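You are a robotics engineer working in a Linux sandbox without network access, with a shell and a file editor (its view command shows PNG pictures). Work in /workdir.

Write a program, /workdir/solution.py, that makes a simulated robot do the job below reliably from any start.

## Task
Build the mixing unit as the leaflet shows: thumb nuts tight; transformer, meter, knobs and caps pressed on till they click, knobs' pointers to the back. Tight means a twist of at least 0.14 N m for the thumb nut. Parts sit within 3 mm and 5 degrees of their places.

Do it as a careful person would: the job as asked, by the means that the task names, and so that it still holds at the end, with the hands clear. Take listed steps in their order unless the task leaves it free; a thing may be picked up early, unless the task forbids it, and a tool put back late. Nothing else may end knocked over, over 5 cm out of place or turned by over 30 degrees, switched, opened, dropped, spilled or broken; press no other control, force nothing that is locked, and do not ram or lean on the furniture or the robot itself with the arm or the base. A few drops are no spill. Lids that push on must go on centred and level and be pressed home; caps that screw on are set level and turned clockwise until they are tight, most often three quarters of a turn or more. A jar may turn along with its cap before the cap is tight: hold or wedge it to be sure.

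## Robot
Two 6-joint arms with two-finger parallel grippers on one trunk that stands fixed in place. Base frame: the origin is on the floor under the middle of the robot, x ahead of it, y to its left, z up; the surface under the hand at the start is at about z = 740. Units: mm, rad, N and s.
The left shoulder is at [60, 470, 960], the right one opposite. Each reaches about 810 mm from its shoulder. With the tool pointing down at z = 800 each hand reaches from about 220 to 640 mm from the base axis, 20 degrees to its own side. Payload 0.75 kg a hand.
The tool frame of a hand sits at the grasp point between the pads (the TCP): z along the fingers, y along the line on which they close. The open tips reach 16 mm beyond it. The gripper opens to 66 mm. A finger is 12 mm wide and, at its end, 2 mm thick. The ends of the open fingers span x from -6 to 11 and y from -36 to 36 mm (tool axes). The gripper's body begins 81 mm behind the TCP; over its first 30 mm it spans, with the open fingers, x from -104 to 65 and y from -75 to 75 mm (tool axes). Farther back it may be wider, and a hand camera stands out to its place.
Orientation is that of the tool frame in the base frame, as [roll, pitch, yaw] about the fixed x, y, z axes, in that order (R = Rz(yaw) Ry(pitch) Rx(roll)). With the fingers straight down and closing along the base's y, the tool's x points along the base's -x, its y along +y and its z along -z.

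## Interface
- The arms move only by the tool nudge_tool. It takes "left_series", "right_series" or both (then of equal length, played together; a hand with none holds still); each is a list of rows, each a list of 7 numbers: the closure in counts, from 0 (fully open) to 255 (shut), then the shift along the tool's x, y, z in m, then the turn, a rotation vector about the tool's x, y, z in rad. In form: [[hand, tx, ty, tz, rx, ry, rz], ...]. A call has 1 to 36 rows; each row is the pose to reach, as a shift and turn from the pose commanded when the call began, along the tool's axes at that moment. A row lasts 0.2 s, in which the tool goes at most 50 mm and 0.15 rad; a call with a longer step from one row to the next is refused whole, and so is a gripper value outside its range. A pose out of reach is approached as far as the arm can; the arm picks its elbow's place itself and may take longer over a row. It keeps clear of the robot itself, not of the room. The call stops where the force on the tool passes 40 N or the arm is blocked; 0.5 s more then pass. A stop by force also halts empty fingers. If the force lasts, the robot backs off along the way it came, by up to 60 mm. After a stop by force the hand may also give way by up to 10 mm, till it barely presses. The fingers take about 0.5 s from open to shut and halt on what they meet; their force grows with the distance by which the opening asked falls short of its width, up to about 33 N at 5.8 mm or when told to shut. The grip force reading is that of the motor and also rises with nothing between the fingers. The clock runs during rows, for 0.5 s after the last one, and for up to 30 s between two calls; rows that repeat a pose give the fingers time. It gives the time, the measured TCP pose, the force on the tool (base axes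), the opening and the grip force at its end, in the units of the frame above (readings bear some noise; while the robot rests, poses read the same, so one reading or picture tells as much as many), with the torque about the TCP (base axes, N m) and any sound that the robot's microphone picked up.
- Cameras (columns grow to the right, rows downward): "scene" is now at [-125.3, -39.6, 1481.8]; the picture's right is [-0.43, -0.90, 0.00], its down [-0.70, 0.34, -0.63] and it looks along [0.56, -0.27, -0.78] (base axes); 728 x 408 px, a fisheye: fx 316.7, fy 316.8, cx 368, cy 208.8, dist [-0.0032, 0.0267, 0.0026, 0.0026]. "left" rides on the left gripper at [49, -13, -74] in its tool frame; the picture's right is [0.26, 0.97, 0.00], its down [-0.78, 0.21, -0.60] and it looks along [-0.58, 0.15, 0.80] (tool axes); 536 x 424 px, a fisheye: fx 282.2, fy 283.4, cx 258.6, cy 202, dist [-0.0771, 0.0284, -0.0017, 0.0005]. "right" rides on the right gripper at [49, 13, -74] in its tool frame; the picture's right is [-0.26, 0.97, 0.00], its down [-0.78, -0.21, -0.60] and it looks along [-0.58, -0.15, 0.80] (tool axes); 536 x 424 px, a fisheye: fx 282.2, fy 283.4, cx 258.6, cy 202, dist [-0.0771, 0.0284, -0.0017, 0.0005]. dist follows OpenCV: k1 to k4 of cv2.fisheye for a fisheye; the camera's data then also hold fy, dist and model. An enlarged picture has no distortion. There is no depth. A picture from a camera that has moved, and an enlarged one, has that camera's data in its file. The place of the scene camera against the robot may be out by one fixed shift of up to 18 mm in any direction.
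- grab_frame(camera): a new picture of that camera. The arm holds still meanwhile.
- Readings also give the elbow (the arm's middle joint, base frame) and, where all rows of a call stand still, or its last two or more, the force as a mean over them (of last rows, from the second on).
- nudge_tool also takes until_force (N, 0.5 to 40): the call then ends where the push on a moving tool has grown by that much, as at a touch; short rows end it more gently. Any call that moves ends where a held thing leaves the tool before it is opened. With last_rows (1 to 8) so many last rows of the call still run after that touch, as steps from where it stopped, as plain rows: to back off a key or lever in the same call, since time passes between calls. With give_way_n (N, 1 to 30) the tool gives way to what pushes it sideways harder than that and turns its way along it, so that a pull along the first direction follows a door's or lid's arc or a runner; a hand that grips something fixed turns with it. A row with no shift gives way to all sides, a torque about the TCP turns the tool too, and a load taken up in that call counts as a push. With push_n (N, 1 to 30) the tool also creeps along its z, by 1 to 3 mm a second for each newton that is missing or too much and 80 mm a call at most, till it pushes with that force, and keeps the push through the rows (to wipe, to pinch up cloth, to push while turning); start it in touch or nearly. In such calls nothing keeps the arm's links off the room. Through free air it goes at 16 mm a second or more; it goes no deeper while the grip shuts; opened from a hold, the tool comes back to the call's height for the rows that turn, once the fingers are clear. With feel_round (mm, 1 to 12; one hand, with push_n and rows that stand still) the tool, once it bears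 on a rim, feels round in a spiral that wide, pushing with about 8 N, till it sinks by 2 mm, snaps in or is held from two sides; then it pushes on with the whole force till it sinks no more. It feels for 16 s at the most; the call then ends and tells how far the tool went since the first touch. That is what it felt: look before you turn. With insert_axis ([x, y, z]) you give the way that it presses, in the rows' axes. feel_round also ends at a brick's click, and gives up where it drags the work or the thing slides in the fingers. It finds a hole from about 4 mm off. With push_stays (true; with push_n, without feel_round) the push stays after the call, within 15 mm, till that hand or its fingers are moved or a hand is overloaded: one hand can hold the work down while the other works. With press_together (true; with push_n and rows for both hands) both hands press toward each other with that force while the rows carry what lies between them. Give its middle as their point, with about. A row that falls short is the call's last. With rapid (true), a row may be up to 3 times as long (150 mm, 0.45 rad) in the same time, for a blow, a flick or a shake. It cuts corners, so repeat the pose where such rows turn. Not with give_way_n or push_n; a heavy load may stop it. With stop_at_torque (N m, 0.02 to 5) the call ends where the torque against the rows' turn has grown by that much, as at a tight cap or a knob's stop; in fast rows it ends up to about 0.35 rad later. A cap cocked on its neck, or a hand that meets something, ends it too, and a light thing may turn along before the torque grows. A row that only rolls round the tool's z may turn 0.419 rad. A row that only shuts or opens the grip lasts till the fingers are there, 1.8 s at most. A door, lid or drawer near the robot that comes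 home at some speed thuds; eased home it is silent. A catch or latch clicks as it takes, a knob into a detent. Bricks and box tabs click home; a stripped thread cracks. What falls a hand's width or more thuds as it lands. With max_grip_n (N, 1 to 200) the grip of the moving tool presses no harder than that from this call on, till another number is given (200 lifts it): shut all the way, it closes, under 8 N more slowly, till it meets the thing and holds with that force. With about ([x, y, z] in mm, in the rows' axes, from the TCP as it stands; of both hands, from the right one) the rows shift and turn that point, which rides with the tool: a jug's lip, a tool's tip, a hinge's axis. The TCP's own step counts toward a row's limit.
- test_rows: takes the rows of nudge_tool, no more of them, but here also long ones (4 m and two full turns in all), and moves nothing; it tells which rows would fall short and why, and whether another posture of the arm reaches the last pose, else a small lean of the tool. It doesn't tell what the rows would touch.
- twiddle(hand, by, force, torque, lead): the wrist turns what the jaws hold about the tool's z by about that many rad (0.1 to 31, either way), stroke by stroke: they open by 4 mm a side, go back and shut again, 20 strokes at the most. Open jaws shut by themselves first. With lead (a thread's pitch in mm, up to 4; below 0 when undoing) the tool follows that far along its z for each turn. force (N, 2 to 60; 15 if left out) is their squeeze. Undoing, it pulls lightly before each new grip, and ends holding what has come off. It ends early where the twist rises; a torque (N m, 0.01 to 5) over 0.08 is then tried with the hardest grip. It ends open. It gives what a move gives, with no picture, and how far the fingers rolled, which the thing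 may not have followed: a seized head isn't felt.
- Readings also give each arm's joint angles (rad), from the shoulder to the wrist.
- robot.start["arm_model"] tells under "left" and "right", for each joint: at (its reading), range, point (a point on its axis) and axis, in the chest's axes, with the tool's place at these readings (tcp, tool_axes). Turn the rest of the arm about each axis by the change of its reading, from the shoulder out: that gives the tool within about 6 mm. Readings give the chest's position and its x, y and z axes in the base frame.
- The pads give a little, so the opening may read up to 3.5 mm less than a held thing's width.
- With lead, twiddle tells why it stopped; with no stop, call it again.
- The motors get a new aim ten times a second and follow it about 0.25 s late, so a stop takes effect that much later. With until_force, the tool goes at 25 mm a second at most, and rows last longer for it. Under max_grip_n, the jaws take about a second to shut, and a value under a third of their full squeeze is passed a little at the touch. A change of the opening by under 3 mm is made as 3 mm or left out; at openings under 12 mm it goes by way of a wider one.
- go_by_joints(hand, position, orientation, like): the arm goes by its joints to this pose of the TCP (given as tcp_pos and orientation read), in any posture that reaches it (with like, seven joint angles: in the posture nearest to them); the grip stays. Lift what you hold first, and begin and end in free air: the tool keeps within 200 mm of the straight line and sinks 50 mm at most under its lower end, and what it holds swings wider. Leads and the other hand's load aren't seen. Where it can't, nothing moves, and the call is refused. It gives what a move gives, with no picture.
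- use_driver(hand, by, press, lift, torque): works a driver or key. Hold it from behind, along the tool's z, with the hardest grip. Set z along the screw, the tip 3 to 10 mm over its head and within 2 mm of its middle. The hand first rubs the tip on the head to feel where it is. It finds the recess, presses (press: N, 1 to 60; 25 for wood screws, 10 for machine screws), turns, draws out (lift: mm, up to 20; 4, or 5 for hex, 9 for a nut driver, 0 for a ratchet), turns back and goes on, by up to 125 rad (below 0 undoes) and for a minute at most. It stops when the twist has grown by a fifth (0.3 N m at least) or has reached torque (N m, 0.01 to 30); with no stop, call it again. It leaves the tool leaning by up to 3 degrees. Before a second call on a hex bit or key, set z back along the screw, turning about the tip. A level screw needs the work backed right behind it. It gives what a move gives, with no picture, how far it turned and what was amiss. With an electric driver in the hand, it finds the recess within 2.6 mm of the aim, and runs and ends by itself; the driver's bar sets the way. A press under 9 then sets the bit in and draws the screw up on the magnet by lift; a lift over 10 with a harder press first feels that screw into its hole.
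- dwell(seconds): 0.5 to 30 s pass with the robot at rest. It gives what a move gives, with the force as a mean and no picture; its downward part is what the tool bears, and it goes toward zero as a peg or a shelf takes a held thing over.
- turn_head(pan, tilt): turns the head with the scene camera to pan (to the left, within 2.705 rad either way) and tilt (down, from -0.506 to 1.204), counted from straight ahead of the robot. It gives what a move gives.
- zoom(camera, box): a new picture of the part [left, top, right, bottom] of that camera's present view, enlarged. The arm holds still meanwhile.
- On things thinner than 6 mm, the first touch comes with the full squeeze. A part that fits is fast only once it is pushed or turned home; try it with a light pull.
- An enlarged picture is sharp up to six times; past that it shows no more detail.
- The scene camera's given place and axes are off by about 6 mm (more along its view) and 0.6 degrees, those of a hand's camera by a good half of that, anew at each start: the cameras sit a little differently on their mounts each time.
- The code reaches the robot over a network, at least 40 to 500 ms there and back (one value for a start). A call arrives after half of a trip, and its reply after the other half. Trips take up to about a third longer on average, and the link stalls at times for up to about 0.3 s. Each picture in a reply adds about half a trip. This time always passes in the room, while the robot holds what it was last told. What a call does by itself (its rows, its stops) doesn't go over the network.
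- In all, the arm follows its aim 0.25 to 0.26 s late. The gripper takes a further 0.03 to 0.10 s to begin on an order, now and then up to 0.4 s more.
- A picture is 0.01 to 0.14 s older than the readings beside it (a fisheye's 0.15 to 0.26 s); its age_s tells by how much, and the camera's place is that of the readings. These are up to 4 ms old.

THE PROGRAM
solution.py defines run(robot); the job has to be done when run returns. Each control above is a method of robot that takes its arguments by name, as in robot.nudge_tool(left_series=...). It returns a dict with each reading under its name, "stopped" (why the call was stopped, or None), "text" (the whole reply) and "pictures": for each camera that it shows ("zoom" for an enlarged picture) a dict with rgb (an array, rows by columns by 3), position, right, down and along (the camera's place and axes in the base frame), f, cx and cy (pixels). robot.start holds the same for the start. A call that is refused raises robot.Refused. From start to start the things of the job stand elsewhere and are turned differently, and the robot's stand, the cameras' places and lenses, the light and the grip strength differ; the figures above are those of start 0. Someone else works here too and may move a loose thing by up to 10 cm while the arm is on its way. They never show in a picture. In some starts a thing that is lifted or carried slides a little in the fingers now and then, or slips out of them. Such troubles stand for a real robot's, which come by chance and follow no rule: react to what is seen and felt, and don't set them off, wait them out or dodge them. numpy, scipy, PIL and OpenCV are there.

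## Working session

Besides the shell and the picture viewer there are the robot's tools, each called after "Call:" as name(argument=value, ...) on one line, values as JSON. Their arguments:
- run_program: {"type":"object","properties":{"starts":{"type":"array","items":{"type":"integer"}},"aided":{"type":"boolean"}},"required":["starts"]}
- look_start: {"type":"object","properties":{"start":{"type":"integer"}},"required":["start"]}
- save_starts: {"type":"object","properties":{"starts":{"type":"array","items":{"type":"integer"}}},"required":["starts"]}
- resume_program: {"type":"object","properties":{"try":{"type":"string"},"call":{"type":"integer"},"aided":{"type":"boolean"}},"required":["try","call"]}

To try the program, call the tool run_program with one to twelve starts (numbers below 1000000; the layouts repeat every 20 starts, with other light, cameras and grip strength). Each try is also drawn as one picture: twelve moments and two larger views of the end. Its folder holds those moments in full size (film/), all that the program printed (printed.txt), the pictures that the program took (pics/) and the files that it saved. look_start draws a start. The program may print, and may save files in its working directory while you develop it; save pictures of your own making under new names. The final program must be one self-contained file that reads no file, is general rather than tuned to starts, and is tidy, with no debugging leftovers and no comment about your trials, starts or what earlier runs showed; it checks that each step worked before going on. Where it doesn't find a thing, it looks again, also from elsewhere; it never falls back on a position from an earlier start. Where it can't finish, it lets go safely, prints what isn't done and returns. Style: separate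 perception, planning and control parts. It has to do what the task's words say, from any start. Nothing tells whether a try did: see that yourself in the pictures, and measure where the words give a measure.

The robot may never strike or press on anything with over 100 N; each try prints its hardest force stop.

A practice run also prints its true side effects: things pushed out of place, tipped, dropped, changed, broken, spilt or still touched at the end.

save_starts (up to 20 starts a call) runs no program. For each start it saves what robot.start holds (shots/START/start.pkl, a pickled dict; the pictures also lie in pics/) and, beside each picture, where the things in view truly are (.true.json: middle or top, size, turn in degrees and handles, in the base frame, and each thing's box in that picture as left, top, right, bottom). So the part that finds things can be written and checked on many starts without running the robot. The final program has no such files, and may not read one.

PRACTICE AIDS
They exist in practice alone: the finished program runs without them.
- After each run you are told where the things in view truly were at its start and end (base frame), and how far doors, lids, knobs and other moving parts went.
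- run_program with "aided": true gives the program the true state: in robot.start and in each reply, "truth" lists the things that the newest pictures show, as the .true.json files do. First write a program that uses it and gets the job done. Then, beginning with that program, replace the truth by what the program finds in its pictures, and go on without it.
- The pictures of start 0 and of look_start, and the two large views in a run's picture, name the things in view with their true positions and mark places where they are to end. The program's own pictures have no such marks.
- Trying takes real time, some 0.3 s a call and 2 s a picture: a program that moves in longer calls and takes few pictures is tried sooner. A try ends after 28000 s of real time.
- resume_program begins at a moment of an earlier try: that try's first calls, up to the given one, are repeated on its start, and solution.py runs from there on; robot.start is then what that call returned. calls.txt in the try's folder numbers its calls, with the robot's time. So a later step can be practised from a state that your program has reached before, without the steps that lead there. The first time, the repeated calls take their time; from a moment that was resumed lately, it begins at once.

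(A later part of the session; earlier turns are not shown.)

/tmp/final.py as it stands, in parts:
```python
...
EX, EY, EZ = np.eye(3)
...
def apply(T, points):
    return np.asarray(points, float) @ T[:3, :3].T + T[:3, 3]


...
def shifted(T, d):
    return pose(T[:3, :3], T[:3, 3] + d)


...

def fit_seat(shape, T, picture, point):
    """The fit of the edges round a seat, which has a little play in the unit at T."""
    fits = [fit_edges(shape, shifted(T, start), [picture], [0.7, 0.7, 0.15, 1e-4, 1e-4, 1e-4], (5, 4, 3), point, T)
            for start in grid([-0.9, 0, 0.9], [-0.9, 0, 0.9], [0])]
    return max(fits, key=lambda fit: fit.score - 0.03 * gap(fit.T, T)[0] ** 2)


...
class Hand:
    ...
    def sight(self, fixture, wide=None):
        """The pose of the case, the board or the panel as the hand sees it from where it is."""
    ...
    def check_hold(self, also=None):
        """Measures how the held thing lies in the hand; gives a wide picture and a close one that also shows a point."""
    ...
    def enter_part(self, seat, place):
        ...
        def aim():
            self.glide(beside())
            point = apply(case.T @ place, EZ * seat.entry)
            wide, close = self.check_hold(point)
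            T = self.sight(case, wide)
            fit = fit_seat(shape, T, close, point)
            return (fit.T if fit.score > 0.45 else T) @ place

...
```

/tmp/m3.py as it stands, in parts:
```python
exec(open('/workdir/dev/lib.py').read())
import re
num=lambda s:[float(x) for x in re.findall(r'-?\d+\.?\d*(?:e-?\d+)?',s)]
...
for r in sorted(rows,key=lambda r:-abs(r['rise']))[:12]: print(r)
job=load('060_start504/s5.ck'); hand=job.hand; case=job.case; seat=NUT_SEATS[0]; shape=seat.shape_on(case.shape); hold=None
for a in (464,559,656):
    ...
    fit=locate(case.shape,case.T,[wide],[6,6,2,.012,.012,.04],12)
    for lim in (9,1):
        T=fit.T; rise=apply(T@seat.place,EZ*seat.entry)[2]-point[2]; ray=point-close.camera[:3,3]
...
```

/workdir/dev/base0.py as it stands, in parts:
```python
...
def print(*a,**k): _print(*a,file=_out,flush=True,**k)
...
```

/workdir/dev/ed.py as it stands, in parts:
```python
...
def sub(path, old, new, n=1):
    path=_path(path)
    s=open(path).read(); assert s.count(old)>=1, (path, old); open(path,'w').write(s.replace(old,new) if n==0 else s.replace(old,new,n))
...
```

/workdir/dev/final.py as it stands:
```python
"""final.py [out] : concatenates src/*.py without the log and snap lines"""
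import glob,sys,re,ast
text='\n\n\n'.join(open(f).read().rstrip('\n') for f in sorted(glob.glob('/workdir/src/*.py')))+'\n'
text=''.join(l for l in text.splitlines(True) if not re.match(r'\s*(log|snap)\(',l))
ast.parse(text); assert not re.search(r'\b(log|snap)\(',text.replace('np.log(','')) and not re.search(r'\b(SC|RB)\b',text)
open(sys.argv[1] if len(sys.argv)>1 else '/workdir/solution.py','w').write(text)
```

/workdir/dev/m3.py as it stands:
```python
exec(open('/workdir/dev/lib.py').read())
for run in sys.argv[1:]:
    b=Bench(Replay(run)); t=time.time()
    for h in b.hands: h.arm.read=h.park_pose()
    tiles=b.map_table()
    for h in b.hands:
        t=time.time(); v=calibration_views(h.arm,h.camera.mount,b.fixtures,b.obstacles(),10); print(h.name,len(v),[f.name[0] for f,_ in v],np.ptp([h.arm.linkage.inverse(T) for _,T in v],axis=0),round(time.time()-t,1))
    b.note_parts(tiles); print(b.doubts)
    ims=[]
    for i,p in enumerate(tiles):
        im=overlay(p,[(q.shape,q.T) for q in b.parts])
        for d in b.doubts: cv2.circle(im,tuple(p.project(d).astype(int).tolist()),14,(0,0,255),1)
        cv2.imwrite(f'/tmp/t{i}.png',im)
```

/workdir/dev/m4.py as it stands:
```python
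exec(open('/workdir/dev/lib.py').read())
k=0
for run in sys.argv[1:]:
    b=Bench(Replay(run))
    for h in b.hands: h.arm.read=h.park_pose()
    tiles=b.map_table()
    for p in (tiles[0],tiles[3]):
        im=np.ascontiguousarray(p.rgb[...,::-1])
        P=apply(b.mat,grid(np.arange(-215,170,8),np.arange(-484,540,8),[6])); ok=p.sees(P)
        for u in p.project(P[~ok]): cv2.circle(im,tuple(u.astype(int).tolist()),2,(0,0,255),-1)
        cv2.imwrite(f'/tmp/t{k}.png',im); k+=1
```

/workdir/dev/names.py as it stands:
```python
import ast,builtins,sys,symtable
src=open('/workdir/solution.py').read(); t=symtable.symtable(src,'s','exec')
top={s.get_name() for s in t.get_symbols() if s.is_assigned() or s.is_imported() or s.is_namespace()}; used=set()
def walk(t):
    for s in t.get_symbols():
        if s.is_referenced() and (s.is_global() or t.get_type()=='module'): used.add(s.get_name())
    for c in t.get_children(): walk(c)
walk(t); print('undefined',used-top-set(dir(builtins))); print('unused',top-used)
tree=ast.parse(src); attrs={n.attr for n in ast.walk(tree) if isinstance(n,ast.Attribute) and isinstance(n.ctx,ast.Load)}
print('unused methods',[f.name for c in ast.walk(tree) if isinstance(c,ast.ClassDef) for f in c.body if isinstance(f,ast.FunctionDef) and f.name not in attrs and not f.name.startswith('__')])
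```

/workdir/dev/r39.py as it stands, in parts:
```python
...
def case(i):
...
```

```bash
cd /workdir && python3 - <<'E'
exec(open('/workdir/dev/ed.py').read())
sub('j_parts','''def fit_seat(shape, T, picture, point):
''','''def held_to_level(T, seat_top, picture, point):
    """The unit's pose T, put back along the line of sight till the top of a seat is at most 1 mm over its known point.

    A view that shows little more than a corner of the unit tells its distance badly.
    """
    ray = point - picture.camera[:3, 3]
    return shifted(T, -ray / ray[2] * max(apply(T, seat_top)[2] - point[2] - 1.0, 0))


def fit_seat(shape, T, picture, point):
''')
sub('n_hand','''            point = apply(case.T @ place, EZ * seat.entry)
            wide, close = self.check_hold(point)
            T = self.sight(case, wide)
''','''            top = apply(place, EZ * seat.entry)
            point = apply(case.T, top)
            wide, close = self.check_hold(point)
            T = held_to_level(self.sight(case, wide), top, close, point)
''')
E
python3 - <<'E'
s=open('/tmp/m3.py').read()
a=s.index("import re"); b=s.index("job=load")
s=s[:a]+s[b:]
s=s[:s.index("    for lim in")]+'''    top=apply(seat.place,EZ*seat.entry)
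    T=held_to_level(fit.T,top,close,apply(case.T,top)); f=fit_seat(shape,T,close,point)
    print(a,round(f.score,2),(f.T@seat.place)[:3,3], np.allclose(held_to_level(case.T,top,close,point),case.T))
'''
open('/tmp/m4.py','w').write(s)
E
python3 /tmp/m4.py; cp -r src backup/src_$(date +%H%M); python3 dev/final.py; python3 dev/names.py; diff backup/final_059.py solution.py
```

```text
464 0.93 [ 523.01 -130.39  794.5 ] True
559 0.92 [ 523.19 -130.41  794.5 ] True
656 0.89 [ 523.18 -130.38  794.51] True
undefined set()
unused {'GAIN_X', 'run'}
unused methods []
1660a1661,1669
> def held_to_level(T, seat_top, picture, point):
>     """The unit's pose T, put back along the line of sight till the top of a seat is at most 1 mm over its known point.
> 
>     A view that shows little more than a corner of the unit tells its distance badly.
>     """
>     ray = point - picture.camera[:3, 3]
>     return shifted(T, -ray / ray[2] * max(apply(T, seat_top)[2] - point[2] - 1.0, 0))
> 
> 
2738c2747,2748
<             point = apply(case.T @ place, EZ * seat.entry)
---
>             top = apply(place, EZ * seat.entry)
>             point = apply(case.T, top)
2740c2750
<             T = self.sight(case, wide)
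---
>             T = held_to_level(self.sight(case, wide), top, close, point)
```

Call:
run_program(starts=[510,511,512,513,514,515,516,517,518,519])

```text
start 510: the program ran to its end; ended at 2367 s after 1534 calls; force stops 0; side effects: none; picture: runs/061_start510/film.png
truly, at the start (base frame, mm): circuit board middle [534.0, 107.0, 771.0], turned -90.0 degrees; mixing unit panel middle [529.0, -498.0, 766.0], turned -90.0 degrees; copper transformer middle [332.0, 65.0, 760.0], turned 3.0 degrees; level meter middle [403.0, 236.0, 760.0], turned 177.0 degrees; gain knob middle [411.0, -463.0, 756.0], turned 159.0 degrees; fader cap middle [401.0, -403.0, 755.0], turned 81.0 degrees; thumb nut middle [411.0, 86.0, 754.0], turned 33.0 degrees; gain knob middle [324.0, -613.0, 756.0], turned 9.0 degrees; fader cap middle [400.0, -567.0, 755.0], turned 99.0 degrees; thumb nut middle [338.0, 105.0, 754.0], turned 102.0 degrees; gain knob middle [380.0, -503.0, 756.0], turned 18.0 degrees; fader cap middle [296.0, -493.0, 755.0], turned 167.0 degrees; thumb nut middle [390.0, 139.0, 754.0], turned -48.0 degrees; gain knob middle [394.0, -615.0, 756.0], turned -85.0 degrees; fader cap middle [362.0, -413.0, 755.0], turned 34.0 degrees; thumb nut middle [323.0, 162.0, 754.0], turned -173.0 degrees
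truly, at the end (base frame, mm): circuit board middle [448.0, -194.0, 783.0], turned -86.0 degrees; mixing unit panel middle [449.0, -193.0, 809.0], turned -86.0 degrees; level meter middle [481.0, -266.0, 779.0], turned -87.0 degrees; gain knob middle [465.0, -112.0, 804.0], turned -87.0 degrees; fader cap middle [397.0, -117.0, 803.0], turned 94.0 degrees; thumb nut middle [379.0, -315.0, 801.0], turned 14.0 degrees; gain knob middle [467.0, -148.0, 804.0], turned -86.0 degrees; fader cap middle [416.0, -152.0, 803.0], turned 93.0 degrees; thumb nut middle [518.0, -71.0, 801.0], turned 8.0 degrees; fader cap middle [396.0, -189.0, 803.0], turned -86.0 degrees; thumb nut middle [365.0, -81.0, 801.0], turned -86.0 degrees; gain knob middle [472.0, -220.0, 804.0], turned -87.0 degrees; fader cap middle [414.0, -224.0, 803.0], turned 94.0 degrees; thumb nut middle [533.0, -305.0, 801.0], turned 134.0 degrees; master knob middle [413.0, -270.0, 804.0], turned -86.0 degrees
truly, parts that move: teal mailer front wall turns from 90 (shut) to 0 (open) degrees: 0 at the start, 0 to 0 on the way, 0 at the end
The mixing unit is built.

start 511: the program ran to its end; ended at 2659 s after 1677 calls; force stops 0; side effects: none; picture: runs/061_start511/film.png
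truly, at the start (base frame, mm): circuit board middle [484.0, 107.0, 771.0], turned -90.0 degrees; mixing unit panel middle [479.0, -498.0, 766.0], turned -90.0 degrees; copper transformer middle [371.0, 195.0, 760.0], turned 11.0 degrees; level meter middle [372.0, 119.0, 760.0], turned -35.0 degrees; gain knob middle [265.0, -655.0, 750.0], turned -174.0 degrees; fader cap middle [306.0, -643.0, 754.0], turned 40.0 degrees; thumb nut middle [414.0, 251.0, 749.0], turned 55.0 degrees; gain knob middle [346.0, -572.0, 756.0], turned 150.0 degrees; fader cap middle [312.0, -506.0, 755.0], turned -111.0 degrees; thumb nut middle [323.0, 103.0, 754.0], turned -12.0 degrees; gain knob middle [269.0, -558.0, 756.0], turned 170.0 degrees; fader cap middle [264.0, -596.0, 755.0], turned -107.0 degrees; thumb nut middle [293.0, 176.0, 754.0], turned -54.0 degrees; gain knob middle [264.0, -511.0, 756.0], turned -114.0 degrees; fader cap middle [349.0, -469.0, 755.0], turned -107.0 degrees; thumb nut middle [300.0, 259.0, 750.0], turned 8.0 degrees
truly, at the end (base frame, mm): circuit board middle [413.0, -208.0, 783.0], turned -88.0 degrees; mixing unit panel middle [414.0, -207.0, 809.0], turned -88.0 degrees; level meter middle [443.0, -281.0, 779.0], turned -88.0 degrees; gain knob middle [432.0, -127.0, 804.0], turned -86.0 degrees; fader cap middle [364.0, -129.0, 803.0], turned 92.0 degrees; thumb nut middle [332.0, -93.0, 801.0], turned 76.0 degrees; gain knob middle [433.0, -163.0, 804.0], turned -88.0 degrees; fader cap middle [381.0, -165.0, 803.0], turned -89.0 degrees; gain knob middle [434.0, -199.0, 804.0], turned -89.0 degrees; fader cap middle [360.0, -202.0, 803.0], turned -87.0 degrees; thumb nut middle [486.0, -88.0, 801.0], turned -123.0 degrees;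 gain knob middle [436.0, -235.0, 804.0], turned -88.0 degrees; fader cap middle [378.0, -237.0, 803.0], turned -88.0 degrees; thumb nut middle [494.0, -322.0, 801.0], turned -13.0 degrees; master knob middle [375.0, -283.0, 804.0], turned -88.0 degrees
The mixing unit is built.

start 512: the program ran to its end; ended at 2427 s after 1506 calls; force stops 0; side effects: none; picture: runs/061_start512/film.png
truly, at the start (base frame, mm): circuit board middle [534.0, -43.0, 771.0], turned -90.0 degrees; mixing unit panel middle [529.0, -648.0, 766.0], turned -90.0 degrees; copper transformer middle [376.0, -49.0, 760.0], turned -139.0 degrees; level meter middle [445.0, 100.0, 758.0], turned -35.0 degrees; gain knob middle [350.0, -753.0, 756.0], turned -108.0 degrees; fader cap middle [345.0, -636.0, 755.0], turned -98.0 degrees; thumb nut middle [293.0, 7.0, 754.0], turned -152.0 degrees; gain knob middle [338.0, -703.0, 756.0], turned 74.0 degrees; fader cap middle [341.0, -594.0, 755.0], turned 62.0 degrees; thumb nut middle [359.0, 104.0, 750.0], turned 169.0 degrees; gain knob middle [384.0, -568.0, 756.0], turned 93.0 degrees; fader cap middle [402.0, -660.0, 755.0], turned 130.0 degrees; thumb nut middle [429.0, -12.0, 754.0], turned 68.0 degrees; gain knob middle [303.0, -560.0, 756.0], turned -72.0 degrees; fader cap middle [282.0, -659.0, 753.0], turned 79.0 degrees; thumb nut middle [300.0, 49.0, 754.0], turned 6.0 degrees
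truly, at the end (base frame, mm): circuit board middle [459.0, -351.0, 783.0], turned -90.0 degrees; mixing unit panel middle [460.0, -350.0, 809.0], turned -90.0 degrees; level meter middle [487.0, -425.0, 779.0], turned -89.0 degrees; gain knob middle [481.0, -271.0, 804.0], turned -91.0 degrees; fader cap middle [413.0, -271.0, 803.0], turned -90.0 degrees; thumb nut middle [536.0, -234.0, 801.0], turned 148.0 degrees; gain knob middle [481.0, -307.0, 804.0], turned -90.0 degrees; fader cap middle [429.0, -307.0, 803.0], turned 90.0 degrees; thumb nut middle [382.0, -234.0, 801.0], turned 141.0 degrees; gain knob middle [481.0, -343.0, 804.0], turned -90.0 degrees; fader cap middle [407.0, -343.0, 803.0], turned 91.0 degrees; thumb nut middle [536.0, -468.0, 801.0], turned 1.0 degrees; gain knob middle [481.0, -379.0, 804.0], turned -90.0 degrees; fader cap middle [423.0, -379.0, 803.0], turned -89.0 degrees; thumb nut middle [382.0, -468.0, 801.0], turned -79.0 degrees; master knob middle [419.0, -425.0, 804.0], turned -90.0 degrees
truly, parts that move: teal mailer front wall turns from 90 (shut) to 0 (open) degrees: 0 at the start, 0 to 0 on the way, 0 at the end
Trouble: the meter is not where it was.
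Trouble: the meter is not where it was.
Trouble: the meter does not go in.
The mixing unit is built.

start 513: the program ran to its end; ended at 2575 s after 1428 calls; force stops 0; side effects: none; picture: runs/061_start513/film.png
truly, at the start (base frame, mm): circuit board middle [534.0, 57.0, 771.0], turned -90.0 degrees; mixing unit panel middle [529.0, -548.0, 766.0], turned -90.0 degrees; copper transformer middle [361.0, 150.0, 760.0], turned 49.0 degrees; level meter middle [342.0, -31.0, 760.0], turned -82.0 degrees; gain knob middle [366.0, -632.0, 756.0], turned 172.0 degrees; fader cap middle [400.0, -490.0, 755.0], turned -129.0 degrees; thumb nut middle [303.0, 173.0, 754.0], turned 175.0 degrees; gain knob middle [291.0, -589.0, 756.0], turned -140.0 degrees; fader cap middle [313.0, -465.0, 755.0], turned 58.0 degrees; thumb nut middle [392.0, 205.0, 746.0], turned -108.0 degrees; gain knob middle [413.0, -605.0, 756.0], turned 108.0 degrees; fader cap middle [291.0, -544.0, 755.0], turned -104.0 degrees; thumb nut middle [408.0, 24.0, 754.0], turned -56.0 degrees; gain knob middle [411.0, -452.0, 756.0], turned -99.0 degrees; fader cap middle [321.0, -683.0, 755.0], turned 89.0 degrees; thumb nut middle [290.0, 9.0, 754.0], turned 111.0 degrees
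truly, at the end (base frame, mm): circuit board middle [467.0, -254.0, 783.0], turned -88.0 degrees; mixing unit panel middle [468.0, -253.0, 809.0], turned -88.0 degrees; level meter middle [497.0, -327.0, 779.0], turned -87.0 degrees; gain knob middle [486.0, -174.0, 804.0], turned -88.0 degrees; fader cap middle [419.0, -176.0, 803.0], turned -87.0 degrees; thumb nut middle [548.0, -369.0, 801.0], turned 120.0 degrees; gain knob middle [488.0, -210.0, 804.0], turned -88.0 degrees; fader cap middle [436.0, -211.0, 803.0], turned 92.0 degrees; thumb nut middle [387.0, -140.0, 801.0], turned -99.0 degrees; gain knob middle [489.0, -246.0, 804.0], turned -88.0 degrees; fader cap middle [415.0, -248.0, 803.0], turned -87.0 degrees; thumb nut middle [394.0, -374.0, 801.0], turned -115.0 degrees; gain knob middle [490.0, -282.0, 804.0], turned -88.0 degrees; fader cap middle [432.0, -284.0, 803.0], turned 92.0 degrees; thumb nut middle [540.0, -135.0, 801.0], turned 13.0 degrees; master knob middle [429.0, -330.0, 804.0], turned -88.0 degrees
truly, parts that move: teal mailer front wall turns from 90 (shut) to 0 (open) degrees: 0 at the start, 0 to 0 on the way, 0 at the end
The mixing unit is built.

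start 514: the program ran to its end; ended at 749 s after 378 calls; force stops 0; side effects: mx panel is still touched; picture: runs/061_start514/film.png
truly, at the start (base frame, mm): circuit board middle [584.0, 7.0, 771.0], turned -90.0 degrees; mixing unit panel middle [579.0, -598.0, 766.0], turned -90.0 degrees; copper transformer middle [375.0, 67.0, 760.0], turned -24.0 degrees; level meter middle [457.0, -31.0, 760.0], turned 72.0 degrees; gain knob middle [380.0, -609.0, 756.0], turned -126.0 degrees; fader cap middle [452.0, -627.0, 755.0], turned -37.0 degrees; thumb nut middle [328.0, -29.0, 750.0], turned 85.0 degrees; gain knob middle [360.0, -573.0, 756.0], turned 180.0 degrees; fader cap middle [332.0, -512.0, 753.0], turned 106.0 degrees; thumb nut middle [356.0, 22.0, 754.0], turned -160.0 degrees; gain knob middle [421.0, -523.0, 756.0], turned 24.0 degrees; fader cap middle [432.0, -685.0, 755.0], turned 71.0 degrees; thumb nut middle [448.0, 71.0, 754.0], turned 130.0 degrees; gain knob middle [340.0, -682.0, 756.0], turned 125.0 degrees; fader cap middle [450.0, -732.0, 755.0], turned -5.0 degrees; thumb nut middle [388.0, 141.0, 754.0], turned -90.0 degrees
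truly, at the end (base frame, mm): circuit board middle [474.0, -296.0, 783.0], turned -90.0 degrees; mixing unit panel middle [141.0, -664.0, 1096.0], turned 171.0 degrees; copper transformer middle [532.0, -271.0, 774.0], turned -64.0 degrees; level meter middle [501.0, -371.0, 779.0], turned -89.0 degrees; fader cap middle [452.0, -627.0, 755.0], turned -37.0 degrees; thumb nut middle [328.0, -29.0, 750.0], turned 85.0 degrees; gain knob middle [360.0, -573.0, 756.0], turned 180.0 degrees; fader cap middle [332.0, -512.0, 753.0], turned 105.0 degrees; thumb nut middle [356.0, 22.0, 754.0], turned -160.0 degrees; fader cap middle [432.0, -685.0, 755.0], turned 71.0 degrees; thumb nut middle [448.0, 71.0, 754.0], turned 130.0 degrees; gain knob middle [340.0, -682.0, 756.0], turned 125.0 degrees; fader cap middle [450.0, -732.0, 755.0], turned -5.0 degrees; thumb nut middle [388.0, 141.0, 754.0], turned -90.0 degrees; master knob middle [424.0, -110.0, 756.0], turned 79.0 degrees
truly, parts that move: teal mailer left front ear turns from 90 (shut) to 0 (open) degrees: -0 at the start, -0 to -0 on the way, -0 at the end; teal mailer front wall turns from 90 (shut) to 0 (open) degrees: 0 at the start, 0 to 0 on the way, 0 at the end
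Trouble: the panel is not in the hand as it should be.
Trouble: the panel is out of reach.
Trouble: the panel is out of reach.
Trouble: the panel is out of reach.
Trouble: the panel is out of reach.
Trouble: the panel is out of reach.
Not done: panel, thumb nut (4 times), master knob, red gain knob, yellow gain knob, green gain knob, blue gain knob, red fader cap, yellow fader cap, green fader cap, blue fader cap, return of the unit to its place

start 515: the program ran to its end; ended at 3770 s after 1846 calls; force stops 0; side effects: none; picture: runs/061_start515/film.png
truly, at the start (base frame, mm): circuit board middle [534.0, 157.0, 771.0], turned -90.0 degrees; mixing unit panel middle [529.0, -448.0, 766.0], turned -90.0 degrees; copper transformer middle [408.0, 110.0, 760.0], turned -108.0 degrees; level meter middle [341.0, 338.0, 752.0], turned 75.0 degrees; gain knob middle [397.0, -519.0, 756.0], turned -39.0 degrees; fader cap middle [354.0, -556.0, 755.0], turned -56.0 degrees; thumb nut middle [306.0, 110.0, 754.0], turned 148.0 degrees; gain knob middle [362.0, -333.0, 756.0], turned 29.0 degrees; fader cap middle [369.0, -383.0, 755.0], turned 38.0 degrees; thumb nut middle [383.0, 172.0, 754.0], turned -14.0 degrees; gain knob middle [307.0, -584.0, 756.0], turned -21.0 degrees; fader cap middle [358.0, -513.0, 755.0], turned -81.0 degrees; thumb nut middle [359.0, 280.0, 754.0], turned 99.0 degrees; gain knob middle [414.0, -388.0, 756.0], turned 163.0 degrees; fader cap middle [301.0, -367.0, 755.0], turned 147.0 degrees; thumb nut middle [440.0, 303.0, 750.0], turned -3.0 degrees
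truly, at the end (base frame, mm): circuit board middle [463.0, -150.0, 783.0], turned -87.0 degrees; mixing unit panel middle [463.0, -148.0, 809.0], turned -87.0 degrees; level meter middle [495.0, -222.0, 779.0], turned -87.0 degrees; gain knob middle [481.0, -69.0, 804.0], turned -87.0 degrees; fader cap middle [413.0, -72.0, 803.0], turned -86.0 degrees; thumb nut middle [534.0, -28.0, 801.0], turned 60.0 degrees; gain knob middle [483.0, -104.0, 804.0], turned -88.0 degrees; fader cap middle [431.0, -107.0, 803.0], turned 94.0 degrees; thumb nut middle [393.0, -270.0, 801.0], turned -162.0 degrees; fader cap middle [410.0, -144.0, 803.0], turned -87.0 degrees; thumb nut middle [546.0, -262.0, 801.0], turned -17.0 degrees; gain knob middle [486.0, -176.0, 804.0], turned -87.0 degrees; fader cap middle [428.0, -179.0, 803.0], turned 94.0 degrees; thumb nut middle [381.0, -36.0, 801.0], turned -173.0 degrees; master knob middle [427.0, -226.0, 804.0], turned -86.0 degrees
truly, parts that move: teal mailer front wall turns from 90 (shut) to 0 (open) degrees: 0 at the start, 0 to 0 on the way, 0 at the end; teal mailer right front ear turns from 90 (shut) to 0 (open) degrees: -0 at the start, -0 to -0 on the way, -0 at the end; teal mailer left front ear turns from 90 (shut) to 0 (open) degrees: -0 at the start, -0 to -0 on the way, -0 at the end
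Trouble: the hand was stopped on its way.
Trouble: the hand was stopped on its way.
Trouble: the hand was stopped on its way.
The mixing unit is built.

start 516: the program ran to its end; ended at 3011 s after 1565 calls; force stops 0; side effects: none; picture: runs/061_start516/film.png
truly, at the start (base frame, mm): circuit board middle [584.0, 57.0, 771.0], turned -90.0 degrees; mixing unit panel middle [579.0, -548.0, 766.0], turned -90.0 degrees; copper transformer middle [423.0, 184.0, 760.0], turned -52.0 degrees; level meter middle [478.0, 189.0, 760.0], turned -9.0 degrees; gain knob middle [423.0, -577.0, 756.0], turned 14.0 degrees; fader cap middle [396.0, -630.0, 755.0], turned -79.0 degrees; thumb nut middle [359.0, 158.0, 754.0], turned 131.0 degrees; gain knob middle [439.0, -433.0, 756.0], turned -98.0 degrees; fader cap middle [323.0, -554.0, 747.0], turned -36.0 degrees; thumb nut middle [340.0, 36.0, 754.0], turned 125.0 degrees; gain knob middle [454.0, -656.0, 756.0], turned 95.0 degrees; fader cap middle [377.0, -707.0, 747.0], turned -113.0 degrees; thumb nut middle [412.0, 39.0, 754.0], turned 31.0 degrees; gain knob middle [375.0, -568.0, 756.0], turned -135.0 degrees; fader cap middle [354.0, -433.0, 755.0], turned -128.0 degrees; thumb nut middle [483.0, 70.0, 754.0], turned 95.0 degrees
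truly, at the end (base frame, mm): circuit board middle [504.0, -250.0, 783.0], turned -87.0 degrees; mixing unit panel middle [505.0, -249.0, 809.0], turned -87.0 degrees; level meter middle [536.0, -323.0, 779.0], turned -87.0 degrees; gain knob middle [521.0, -169.0, 804.0], turned -86.0 degrees; fader cap middle [453.0, -173.0, 803.0], turned -86.0 degrees; thumb nut middle [421.0, -138.0, 801.0], turned 124.0 degrees; gain knob middle [523.0, -205.0, 804.0], turned -87.0 degrees; fader cap middle [472.0, -208.0, 803.0], turned 93.0 degrees; thumb nut middle [574.0, -129.0, 801.0], turned -167.0 degrees; gain knob middle [526.0, -241.0, 804.0], turned -87.0 degrees; fader cap middle [452.0, -246.0, 803.0], turned 94.0 degrees; thumb nut middle [435.0, -372.0, 801.0], turned -22.0 degrees; gain knob middle [528.0, -277.0, 804.0], turned -86.0 degrees; fader cap middle [470.0, -281.0, 803.0], turned -86.0 degrees; thumb nut middle [589.0, -362.0, 801.0], turned 24.0 degrees; master knob middle [469.0, -327.0, 804.0], turned -87.0 degrees
truly, parts that move: teal mailer left front ear turns from 90 (shut) to 0 (open) degrees: -0 at the start, -0 to -0 on the way, -0 at the end; teal mailer front wall turns from 90 (shut) to 0 (open) degrees: 0 at the start, 0 to 0 on the way, 0 at the end
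The mixing unit is built.

start 517: the program ran to its end; ended at 2200 s after 1370 calls; force stops 0; side effects: none; picture: runs/061_start517/film.png
truly, at the start (base frame, mm): circuit board middle [534.0, -43.0, 771.0], turned -90.0 degrees; mixing unit panel middle [529.0, -648.0, 766.0], turned -90.0 degrees; copper transformer middle [294.0, -41.0, 760.0], turned -47.0 degrees; level meter middle [342.0, 78.0, 760.0], turned 105.0 degrees; gain knob middle [348.0, -625.0, 756.0], turned -21.0 degrees; fader cap middle [325.0, -580.0, 755.0], turned -3.0 degrees; thumb nut middle [299.0, 31.0, 754.0], turned 126.0 degrees; gain knob middle [399.0, -600.0, 756.0], turned -179.0 degrees; fader cap middle [408.0, -737.0, 755.0], turned -57.0 degrees; thumb nut middle [406.0, -45.0, 754.0], turned 30.0 degrees; gain knob middle [297.0, -718.0, 756.0], turned 13.0 degrees; fader cap middle [398.0, -785.0, 755.0], turned -127.0 degrees; thumb nut middle [334.0, -80.0, 754.0], turned 90.0 degrees; gain knob middle [293.0, -537.0, 756.0], turned -139.0 degrees; fader cap middle [376.0, -537.0, 755.0], turned 16.0 degrees; thumb nut middle [377.0, -96.0, 754.0], turned -118.0 degrees
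truly, at the end (base frame, mm): circuit board middle [467.0, -353.0, 783.0], turned -89.0 degrees; mixing unit panel middle [468.0, -352.0, 809.0], turned -89.0 degrees; copper transformer middle [524.0, -326.0, 774.0], turned -87.0 degrees; level meter middle [496.0, -427.0, 779.0], turned -89.0 degrees; gain knob middle [488.0, -273.0, 804.0], turned -89.0 degrees; fader cap middle [420.0, -274.0, 803.0], turned 91.0 degrees; thumb nut middle [388.0, -237.0, 801.0], turned 39.0 degrees; gain knob middle [488.0, -309.0, 804.0], turned -89.0 degrees; fader cap middle [436.0, -309.0, 803.0], turned -88.0 degrees; thumb nut middle [546.0, -469.0, 801.0], turned -44.0 degrees; gain knob middle [489.0, -345.0, 804.0], turned -89.0 degrees; fader cap middle [415.0, -346.0, 803.0], turned -88.0 degrees; thumb nut middle [542.0, -235.0, 801.0], turned 16.0 degrees; gain knob middle [489.0, -381.0, 804.0], turned -89.0 degrees; fader cap middle [431.0, -382.0, 803.0], turned 92.0 degrees; thumb nut middle [392.0, -471.0, 801.0], turned 166.0 degrees
truly, parts that move: teal mailer front wall turns from 90 (shut) to 0 (open) degrees: 0 at the start, 0 to 0 on the way, 0 at the end
The mixing unit is built.

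start 518: the program ran to its end; ended at 2487 s after 1570 calls; force stops 0; side effects: none; picture: runs/061_start518/film.png
truly, at the start (base frame, mm): circuit board middle [534.0, 57.0, 771.0], turned -90.0 degrees; mixing unit panel middle [529.0, -548.0, 766.0], turned -90.0 degrees; copper transformer middle [391.0, 186.0, 760.0], turned -108.0 degrees; level meter middle [310.0, -19.0, 760.0], turned -173.0 degrees; gain knob middle [368.0, -659.0, 756.0], turned 95.0 degrees; fader cap middle [341.0, -500.0, 755.0], turned 97.0 degrees; thumb nut middle [401.0, 72.0, 754.0], turned -35.0 degrees; gain knob middle [311.0, -466.0, 756.0], turned 159.0 degrees; fader cap middle [352.0, -571.0, 755.0], turned 23.0 degrees; thumb nut middle [350.0, 39.0, 754.0], turned 51.0 degrees; gain knob middle [306.0, -520.0, 756.0], turned -91.0 degrees; fader cap middle [377.0, -448.0, 755.0], turned -19.0 degrees; thumb nut middle [325.0, 204.0, 750.0], turned 173.0 degrees; gain knob middle [305.0, -674.0, 756.0], turned 167.0 degrees; fader cap middle [294.0, -601.0, 755.0], turned -36.0 degrees; thumb nut middle [468.0, 203.0, 750.0], turned -2.0 degrees
truly, at the end (base frame, mm): circuit board middle [470.0, -243.0, 783.0], turned -89.0 degrees; mixing unit panel middle [471.0, -242.0, 809.0], turned -89.0 degrees; level meter middle [500.0, -316.0, 779.0], turned -89.0 degrees; thumb nut middle [546.0, -124.0, 801.0], turned 19.0 degrees; fader cap middle [418.0, -236.0, 803.0], turned -88.0 degrees; thumb nut middle [549.0, -358.0, 801.0], turned -49.0 degrees; fader cap middle [435.0, -271.0, 803.0], turned 92.0 degrees; thumb nut middle [392.0, -127.0, 801.0], turned 82.0 degrees; master knob middle [432.0, -318.0, 804.0], turned -89.0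 degrees
truly, parts that move: teal mailer front wall turns from 90 (shut) to 0 (open) degrees: 0 at the start, 0 to 0 on the way, 0 at the end; teal mailer left front ear turns from 90 (shut) to 0 (open) degrees: -0 at the start, -0 to -0 on the way, -0 at the end
The mixing unit is built.

start 519: the program ran to its end; ended at 2795 s after 1698 calls; force stops 0; side effects: none; picture: runs/061_start519/film.png
truly, at the start (base frame, mm): circuit board middle [534.0, 107.0, 771.0], turned -90.0 degrees; mixing unit panel middle [529.0, -498.0, 766.0], turned -90.0 degrees; copper transformer middle [305.0, 48.0, 760.0], turned 118.0 degrees; level meter middle [312.0, 249.0, 758.0], turned 160.0 degrees; gain knob middle [332.0, -616.0, 756.0], turned -147.0 degrees; fader cap middle [417.0, -648.0, 752.0], turned 6.0 degrees; thumb nut middle [416.0, 124.0, 754.0], turned 170.0 degrees; gain knob middle [379.0, -501.0, 756.0], turned 86.0 degrees; fader cap middle [398.0, -569.0, 755.0], turned 40.0 degrees; thumb nut middle [512.0, 240.0, 754.0], turned 124.0 degrees; gain knob middle [267.0, -516.0, 750.0], turned -92.0 degrees; fader cap middle [349.0, -558.0, 755.0], turned 114.0 degrees; thumb nut middle [357.0, 88.0, 754.0], turned -179.0 degrees; gain knob middle [296.0, -461.0, 756.0], turned -60.0 degrees; fader cap middle [296.0, -406.0, 755.0], turned 84.0 degrees; thumb nut middle [332.0, 194.0, 754.0], turned -44.0 degrees
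truly, at the end (base frame, mm): circuit board middle [460.0, -198.0, 783.0], turned -90.0 degrees; mixing unit panel middle [461.0, -197.0, 809.0], turned -90.0 degrees; level meter middle [488.0, -272.0, 779.0], turned -90.0 degrees; gain knob middle [483.0, -118.0, 804.0], turned -91.0 degrees; fader cap middle [415.0, -117.0, 803.0], turned 90.0 degrees; thumb nut middle [383.0, -314.0, 801.0], turned 112.0 degrees; gain knob middle [483.0, -154.0, 804.0], turned -90.0 degrees; fader cap middle [431.0, -153.0, 803.0], turned 90.0 degrees; gain knob middle [482.0, -190.0, 804.0], turned -90.0 degrees; fader cap middle [408.0, -189.0, 803.0], turned 89.0 degrees; fader cap middle [424.0, -225.0, 803.0], turned 90.0 degrees; master knob middle [420.0, -271.0, 804.0], turned -90.0 degrees
truly, parts that move: teal mailer front wall turns from 90 (shut) to 0 (open) degrees: 0 at the start, 0 to 0 on the way, 0 at the end; teal mailer left front ear turns from 90 (shut) to 0 (open) degrees: -0 at the start, -0 to -0 on the way, -0 at the end; teal mailer right front ear turns from 90 (shut) to 0 (open) degrees: -0 at the start, -0 to -0 on the way, -0 at the end
Trouble: the board is not where it was.
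The mixing unit is built.
```

View /workdir/runs/061_start514/film.png

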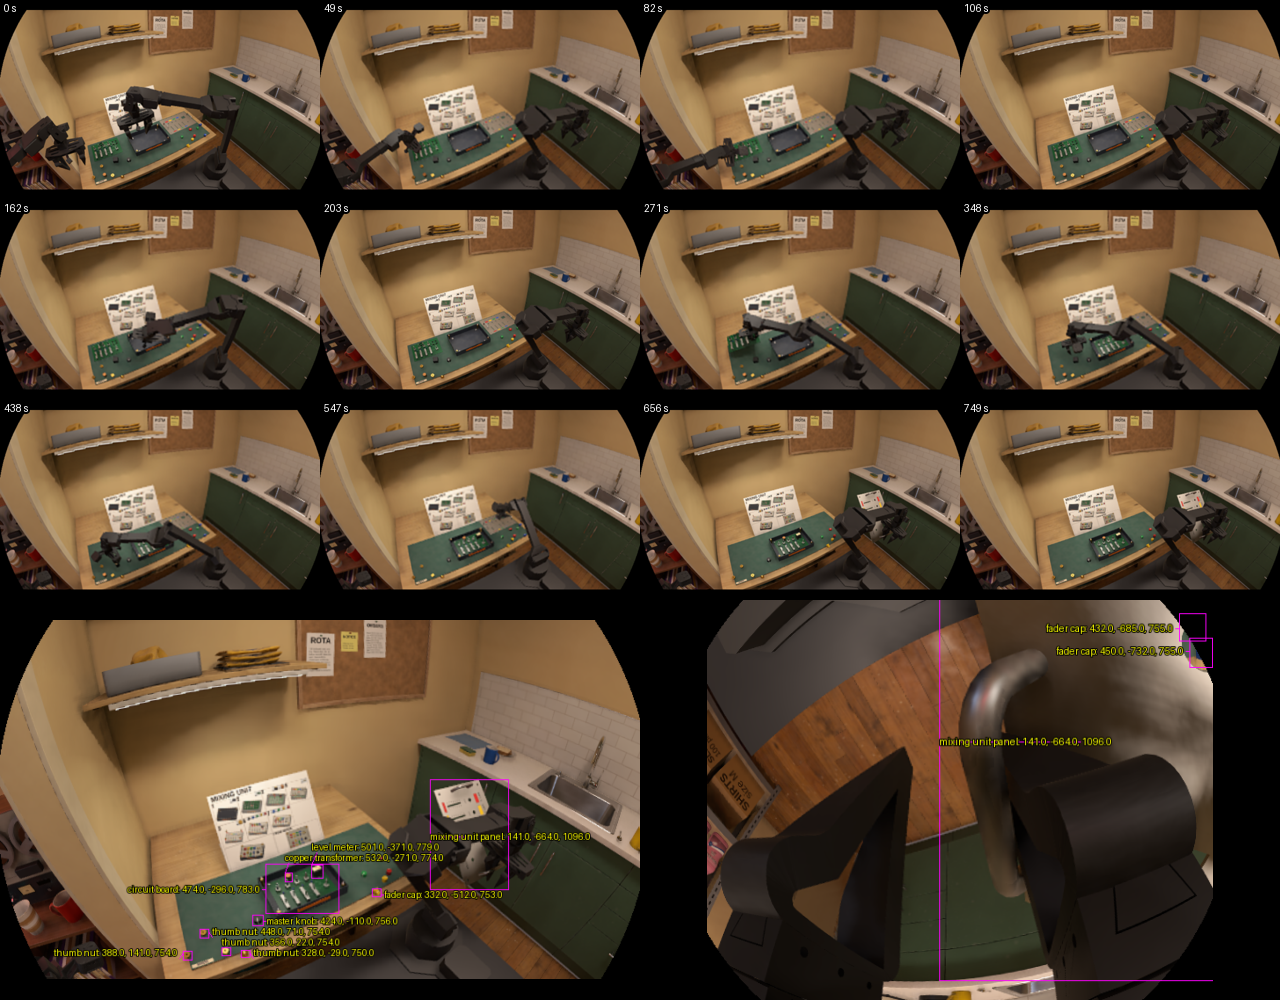

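```bash
cd /workdir; cp solution.py backup/final_061.py; ls runs/061_start514/pics | grep png | sort -n | tail -42 | tr '\n' ' '; tail -75 runs/061_start514/calls.txt | awk '{printf "%s:%s:%s ", $1,$2,substr($4,1,5)}'; echo; sed -n 171,318p src/n_hand.py
```

```text
332_zoom.png 339_right.png 340_zoom.png 345_right.png 346_zoom.png 357_right.png 358_zoom.png 362_right.png 371_scene.png 372_zoom.png 374_scene.png 375_zoom.png 384_scene.png 385_zoom.png 386_zoom.png 387_zoom.png 388_zoom.png 389_scene.png 390_zoom.png 391_zoom.png 392_zoom.png 393_zoom.png 394_scene.png 395_zoom.png 396_zoom.png 397_zoom.png 398_zoom.png 399_scene.png 400_zoom.png 401_zoom.png 402_zoom.png 403_zoom.png 404_scene.png 405_zoom.png 406_zoom.png 407_zoom.png 408_zoom.png 409_scene.png 410_zoom.png 411_zoom.png 412_zoom.png 413_zoom.png 304:509.0:nudge 305:511.0:nudge 306:511.0:grab_ 307:511.2:zoom 308:512.2:go_by 309:517.4:nudge 310:519.2:nudge 311:519.4:grab_ 312:519.5:zoom 313:521.7:nudge 314:523.1:nudge 315:524.5:nudge 316:525.9:nudge 317:527.3:nudge 318:528.8:nudge 319:530.2:nudge 320:532.6:nudge 321:534.0:nudge 322:535.9:nudge 323:536.0:grab_ 324:536.3:zoom 325:537.5:go_by 326:542.7:nudge 327:544.4:nudge 328:544.5:grab_ 329:546.6:nudge 330:548.2:nudge 331:549.6:nudge 332:551.8:nudge 333:553.2:nudge 334:555.0:nudge 335:556.0:dwell 336:556.1:grab_ 337:556.2:zoom 338:568.0:dwell 339:568.0:grab_ 340:568.1:zoom 341:579.8:nudge 342:581.2:nudge 343:582.6:nudge 344:585.2:nudge 345:587.2:nudge 346:588.9:nudge 347:589.8:go_by 348:594.4:nudge 349:594.5:grab_ 350:594.6:zoom 351:594.7:zoom 352:594.9:zoom 353:595.0:zoom 354:625.1:grab_ 355:625.5:zoom 356:625.6:zoom 357:625.7:zoom 358:625.9:zoom 359:656.0:grab_ 360:656.2:zoom 361:656.3:zoom 362:656.4:zoom 363:656.6:zoom 364:686.7:grab_ 365:686.8:zoom 366:686.9:zoom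 367:687.1:zoom 368:687.2:zoom 369:717.3:grab_ 370:717.5:zoom 371:717.6:zoom 372:717.8:zoom 373:717.9:zoom 374:748.0:grab_ 375:748.2:zoom 376:748.4:zoom 377:748.5:zoom 378:748.6:zoom 
    def grasp(self, thing, grip):
        """Comes down on a thing and shuts the fingers on it; gives the pose that the tool was meant to have for that."""
        arm = self.arm
        thing.inspected = False
        planned, T = thing.T, thing.T @ grip.coming
        arm.failed_grips.append(T)
        for _ in range(3):
            self.travel(clear_above(T, grip.opening, self.bench.obstacles()))
            arm.open_to(grip.opening)
            seen, before = self.follow_up(thing), T
            T = turned(planned @ grip.coming, rz(rotvec(seen @ inv(planned))[2]), apply(planned @ grip.coming, PAD))
            T = shifted(T, apply(seen @ grip.coming, PAD) - apply(T, PAD))
            if gap(seen, planned)[1] > 0.3 or arm_room(arm, T, self.bench.obstacles()) < 7 or joint_room(arm, T) < -1:
                raise Trouble(f"the {thing.name} does not lie as it seemed to")
            if gap(T, before)[0] < 10:
                break
        self.glide(shifted(T, way_up(T) * 14))
        self.glide(shifted(T, way_up(T) * 1.0))
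        arm.settle(T, within=1.3, tries=2)
        log('    at grip', difference(arm.tool @ pose(p=PAD), T @ pose(p=PAD)) * SC)
        miss = norm(apply(arm.tool, PAD) - apply(T, PAD))
        if isinstance(grip, Hook):
            arm.glide(T @ grip.way_in, 6.0, free=False)
            log('    threaded', difference(inv(T @ grip.way_in) @ arm.tool @ pose(p=PAD), pose(p=PAD)) * SC, arm.reading('contact_force'))
        elif grip.sink:
            arm.dip(arm.tool[2, 3] - T[2, 3] + grip.sink)
        if miss > 4.5 or not -4 < arm.shut() - grip.width < 2.5:
            log('    shut', arm.opening, grip.width)
            arm.open_to(grip.opening)
            self.rise()
            raise Trouble(f"the fingers did not close on the {thing.name} as they should")
        arm.failed_grips.pop()
        self.held, self.grip = thing, grip
        self.hold = as_held(grip, inv(arm.tool) @ seen)
        return T

    def take(self, thing, grip):
        """Grasps a thing and lifts it. The board or the panel is levelled as it rises, before it hangs by the grip alone."""
        T = shifted(self.grasp(thing, grip), EZ * HOVER)
        if isinstance(thing, Fixture):
            self.arm.load = (self.hold[:3, 3], -thing.weight * EZ)
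            T = self.level_over(thing.T) if thing.askew else shifted(thing.T @ inv(self.hold), EZ * HOVER)
            thing.T = thing.home = thing.home if thing.askew else thing.T
            thing.askew = False
        self.glide(T)
        self.check_hold()

    def let_go(self, wider=0.0):
        """Opens the fingers and rises from what they held."""
        arm, thing = self.arm, self.held
        thing.T = arm.tool @ self.hold
        self.held, opening = None, arm.opening + self.grip.gap + wider
        if isinstance(self.grip, Hook):
            self.unhook(thing, opening)
        else:
            arm.load = NO_LOAD
            arm.open_to(opening)
        self.rise()

    def unhook(self, panel, opening):
        """Draws the finger out along the line on which it held the bar, so that it stays clear of that.

        As it opens, it goes down on the plate's edge, so the hand first rises a little.
        """
        arm, bench, start = self.arm, self.bench, self.arm.tool
        arm.dip(-3.0)
        arm.load = NO_LOAD
        arm.open_to(opening)
        log('    opened', difference(arm.tool, start) * SC, arm.reading('contact_force'))
        arm.follow([arm.calibration.joints_for(start @ P) for P in self.grip.way_out], free=False)
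        if not panel.askew:
            picture = bench.head_tile(bench.head_picture(), panel.T[:3, 3])
            fit = locate(panel.shape, panel.T, [picture], ASKEW, 24)
            log('    left', round(fit.score, 2), difference(fit.T, panel.T) * SC, arm.reading('contact_force'))
            snap(picture, [(panel.shape, fit.T)], 'left')
            if fit.score < panel.sure or (fit.T - panel.T)[2, 3] > 3:
                arm.shut()
                self.held, panel.T = panel, panel.home
                raise Trouble("the panel has come along with the finger")
            panel.T = fit.T

    def put_down(self, goal):
        T = goal @ inv(self.hold)
        (self.glide if isinstance(self.held, Fixture) else self.travel)(shifted(T, EZ * HOVER))
        self.glide(shifted(T, EZ * 5))
        self.arm.dip(self.arm.tool[2, 3] - T[2, 3] + 1.5)
        log('    put', difference(self.arm.tool @ self.hold, goal) * SC)
        self.let_go()

    def back_off(self):
        """Rises clear of the work. If it holds the board or the panel well, it returns to over where that lay."""
        arm = self.arm
        if isinstance(self.held, Fixture):
            try:
                self.check_hold()
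                return self.carry_to(self.held.T)
            except Trouble:
                self.abandon()
        if self.has_lost_hold:
            if self.held in self.bench.parts:
                self.bench.parts.remove(self.held)
                self.bench.lost_at = arm.tool[:3, 3] * (1, 1, 0) + EZ * MAT_TOP
            self.held = None
        if not self.parked and arm.tool[2, 3] < MAT_TOP + 125:
            self.glide(shifted(arm.tool, EZ * (MAT_TOP + 125 - arm.tool[2, 3])))

    def abandon(self):
        """Gives up the board or the panel. If it still hangs between the fingers, it is lowered onto whatever is below."""
        arm, fixture, around = self.arm, self.held, self.bench.obstacles()
        T = arm.tool @ self.hold
        room = next(d for d in np.arange(0, 600, 3) if distance_to(around, footprint(fixture, T) - EZ * (5 + d)) < 5)
        log('   abandon', fixture.name, arm.opening, room, T[:3, 3])
        if arm.shut() > 1.2 and room > 6:
            arm.glide(shifted(arm.tool, -EZ * (room - 6)), 6.0, free=False)
        self.hold, fixture.askew = inv(arm.tool) @ shifted(T, -EZ * room), True
        self.let_go(13.0)

    def level_over(self, T):
        """The pose of the tool that holds the board or the panel level, high over a pose."""
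        poses = [laid_flat(T, MAT_TOP + height) @ inv(self.hold) for height in CARRY_HEIGHTS]
        return next((P for P in poses if joint_room(self.arm, P) > 0), poses[-1])

    def carry_to(self, goal):
        """Levels the board or the panel, and carries it over all that stands on the mat to over a pose."""
        for _ in range(4):
            hold = self.hold
            self.glide(self.level_over(self.arm.tool @ hold))
            self.check_hold()
            if gap(hold, self.hold)[1] < 0.03:
                break
        self.glide(self.level_over(goal))

    def put_aside(self):
        bench, thing = self.bench, self.held
        if isinstance(thing, Fixture):
            places = (shifted(thing.T, d) for d in sorted(grid(*[np.arange(-60, 61, 15)] * 2, [0]), key=norm))
            goal = next((T for T in places if distance_to(bench.things(), footprint(thing, T)) > 6), thing.T)
            self.carry_to(goal)
        else:
            spots = free_spots(bench.right.arm, bench.mat, bench.things(), thing.centre)
            poses, costs = resting_goals(thing.kind, spots)(self.grip)
            costs = costs + awkwardness(self.arm, poses @ inv(self.hold))
            goal = next((poses[i] for i in np.argsort(costs) if can_reach_in(
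                self.arm, poses[i] @ inv(self.hold), self.grip.width + self.grip.gap, bench.obstacles())), thing.T)
        self.put_down(goal)

    # ----- fitting -----
```

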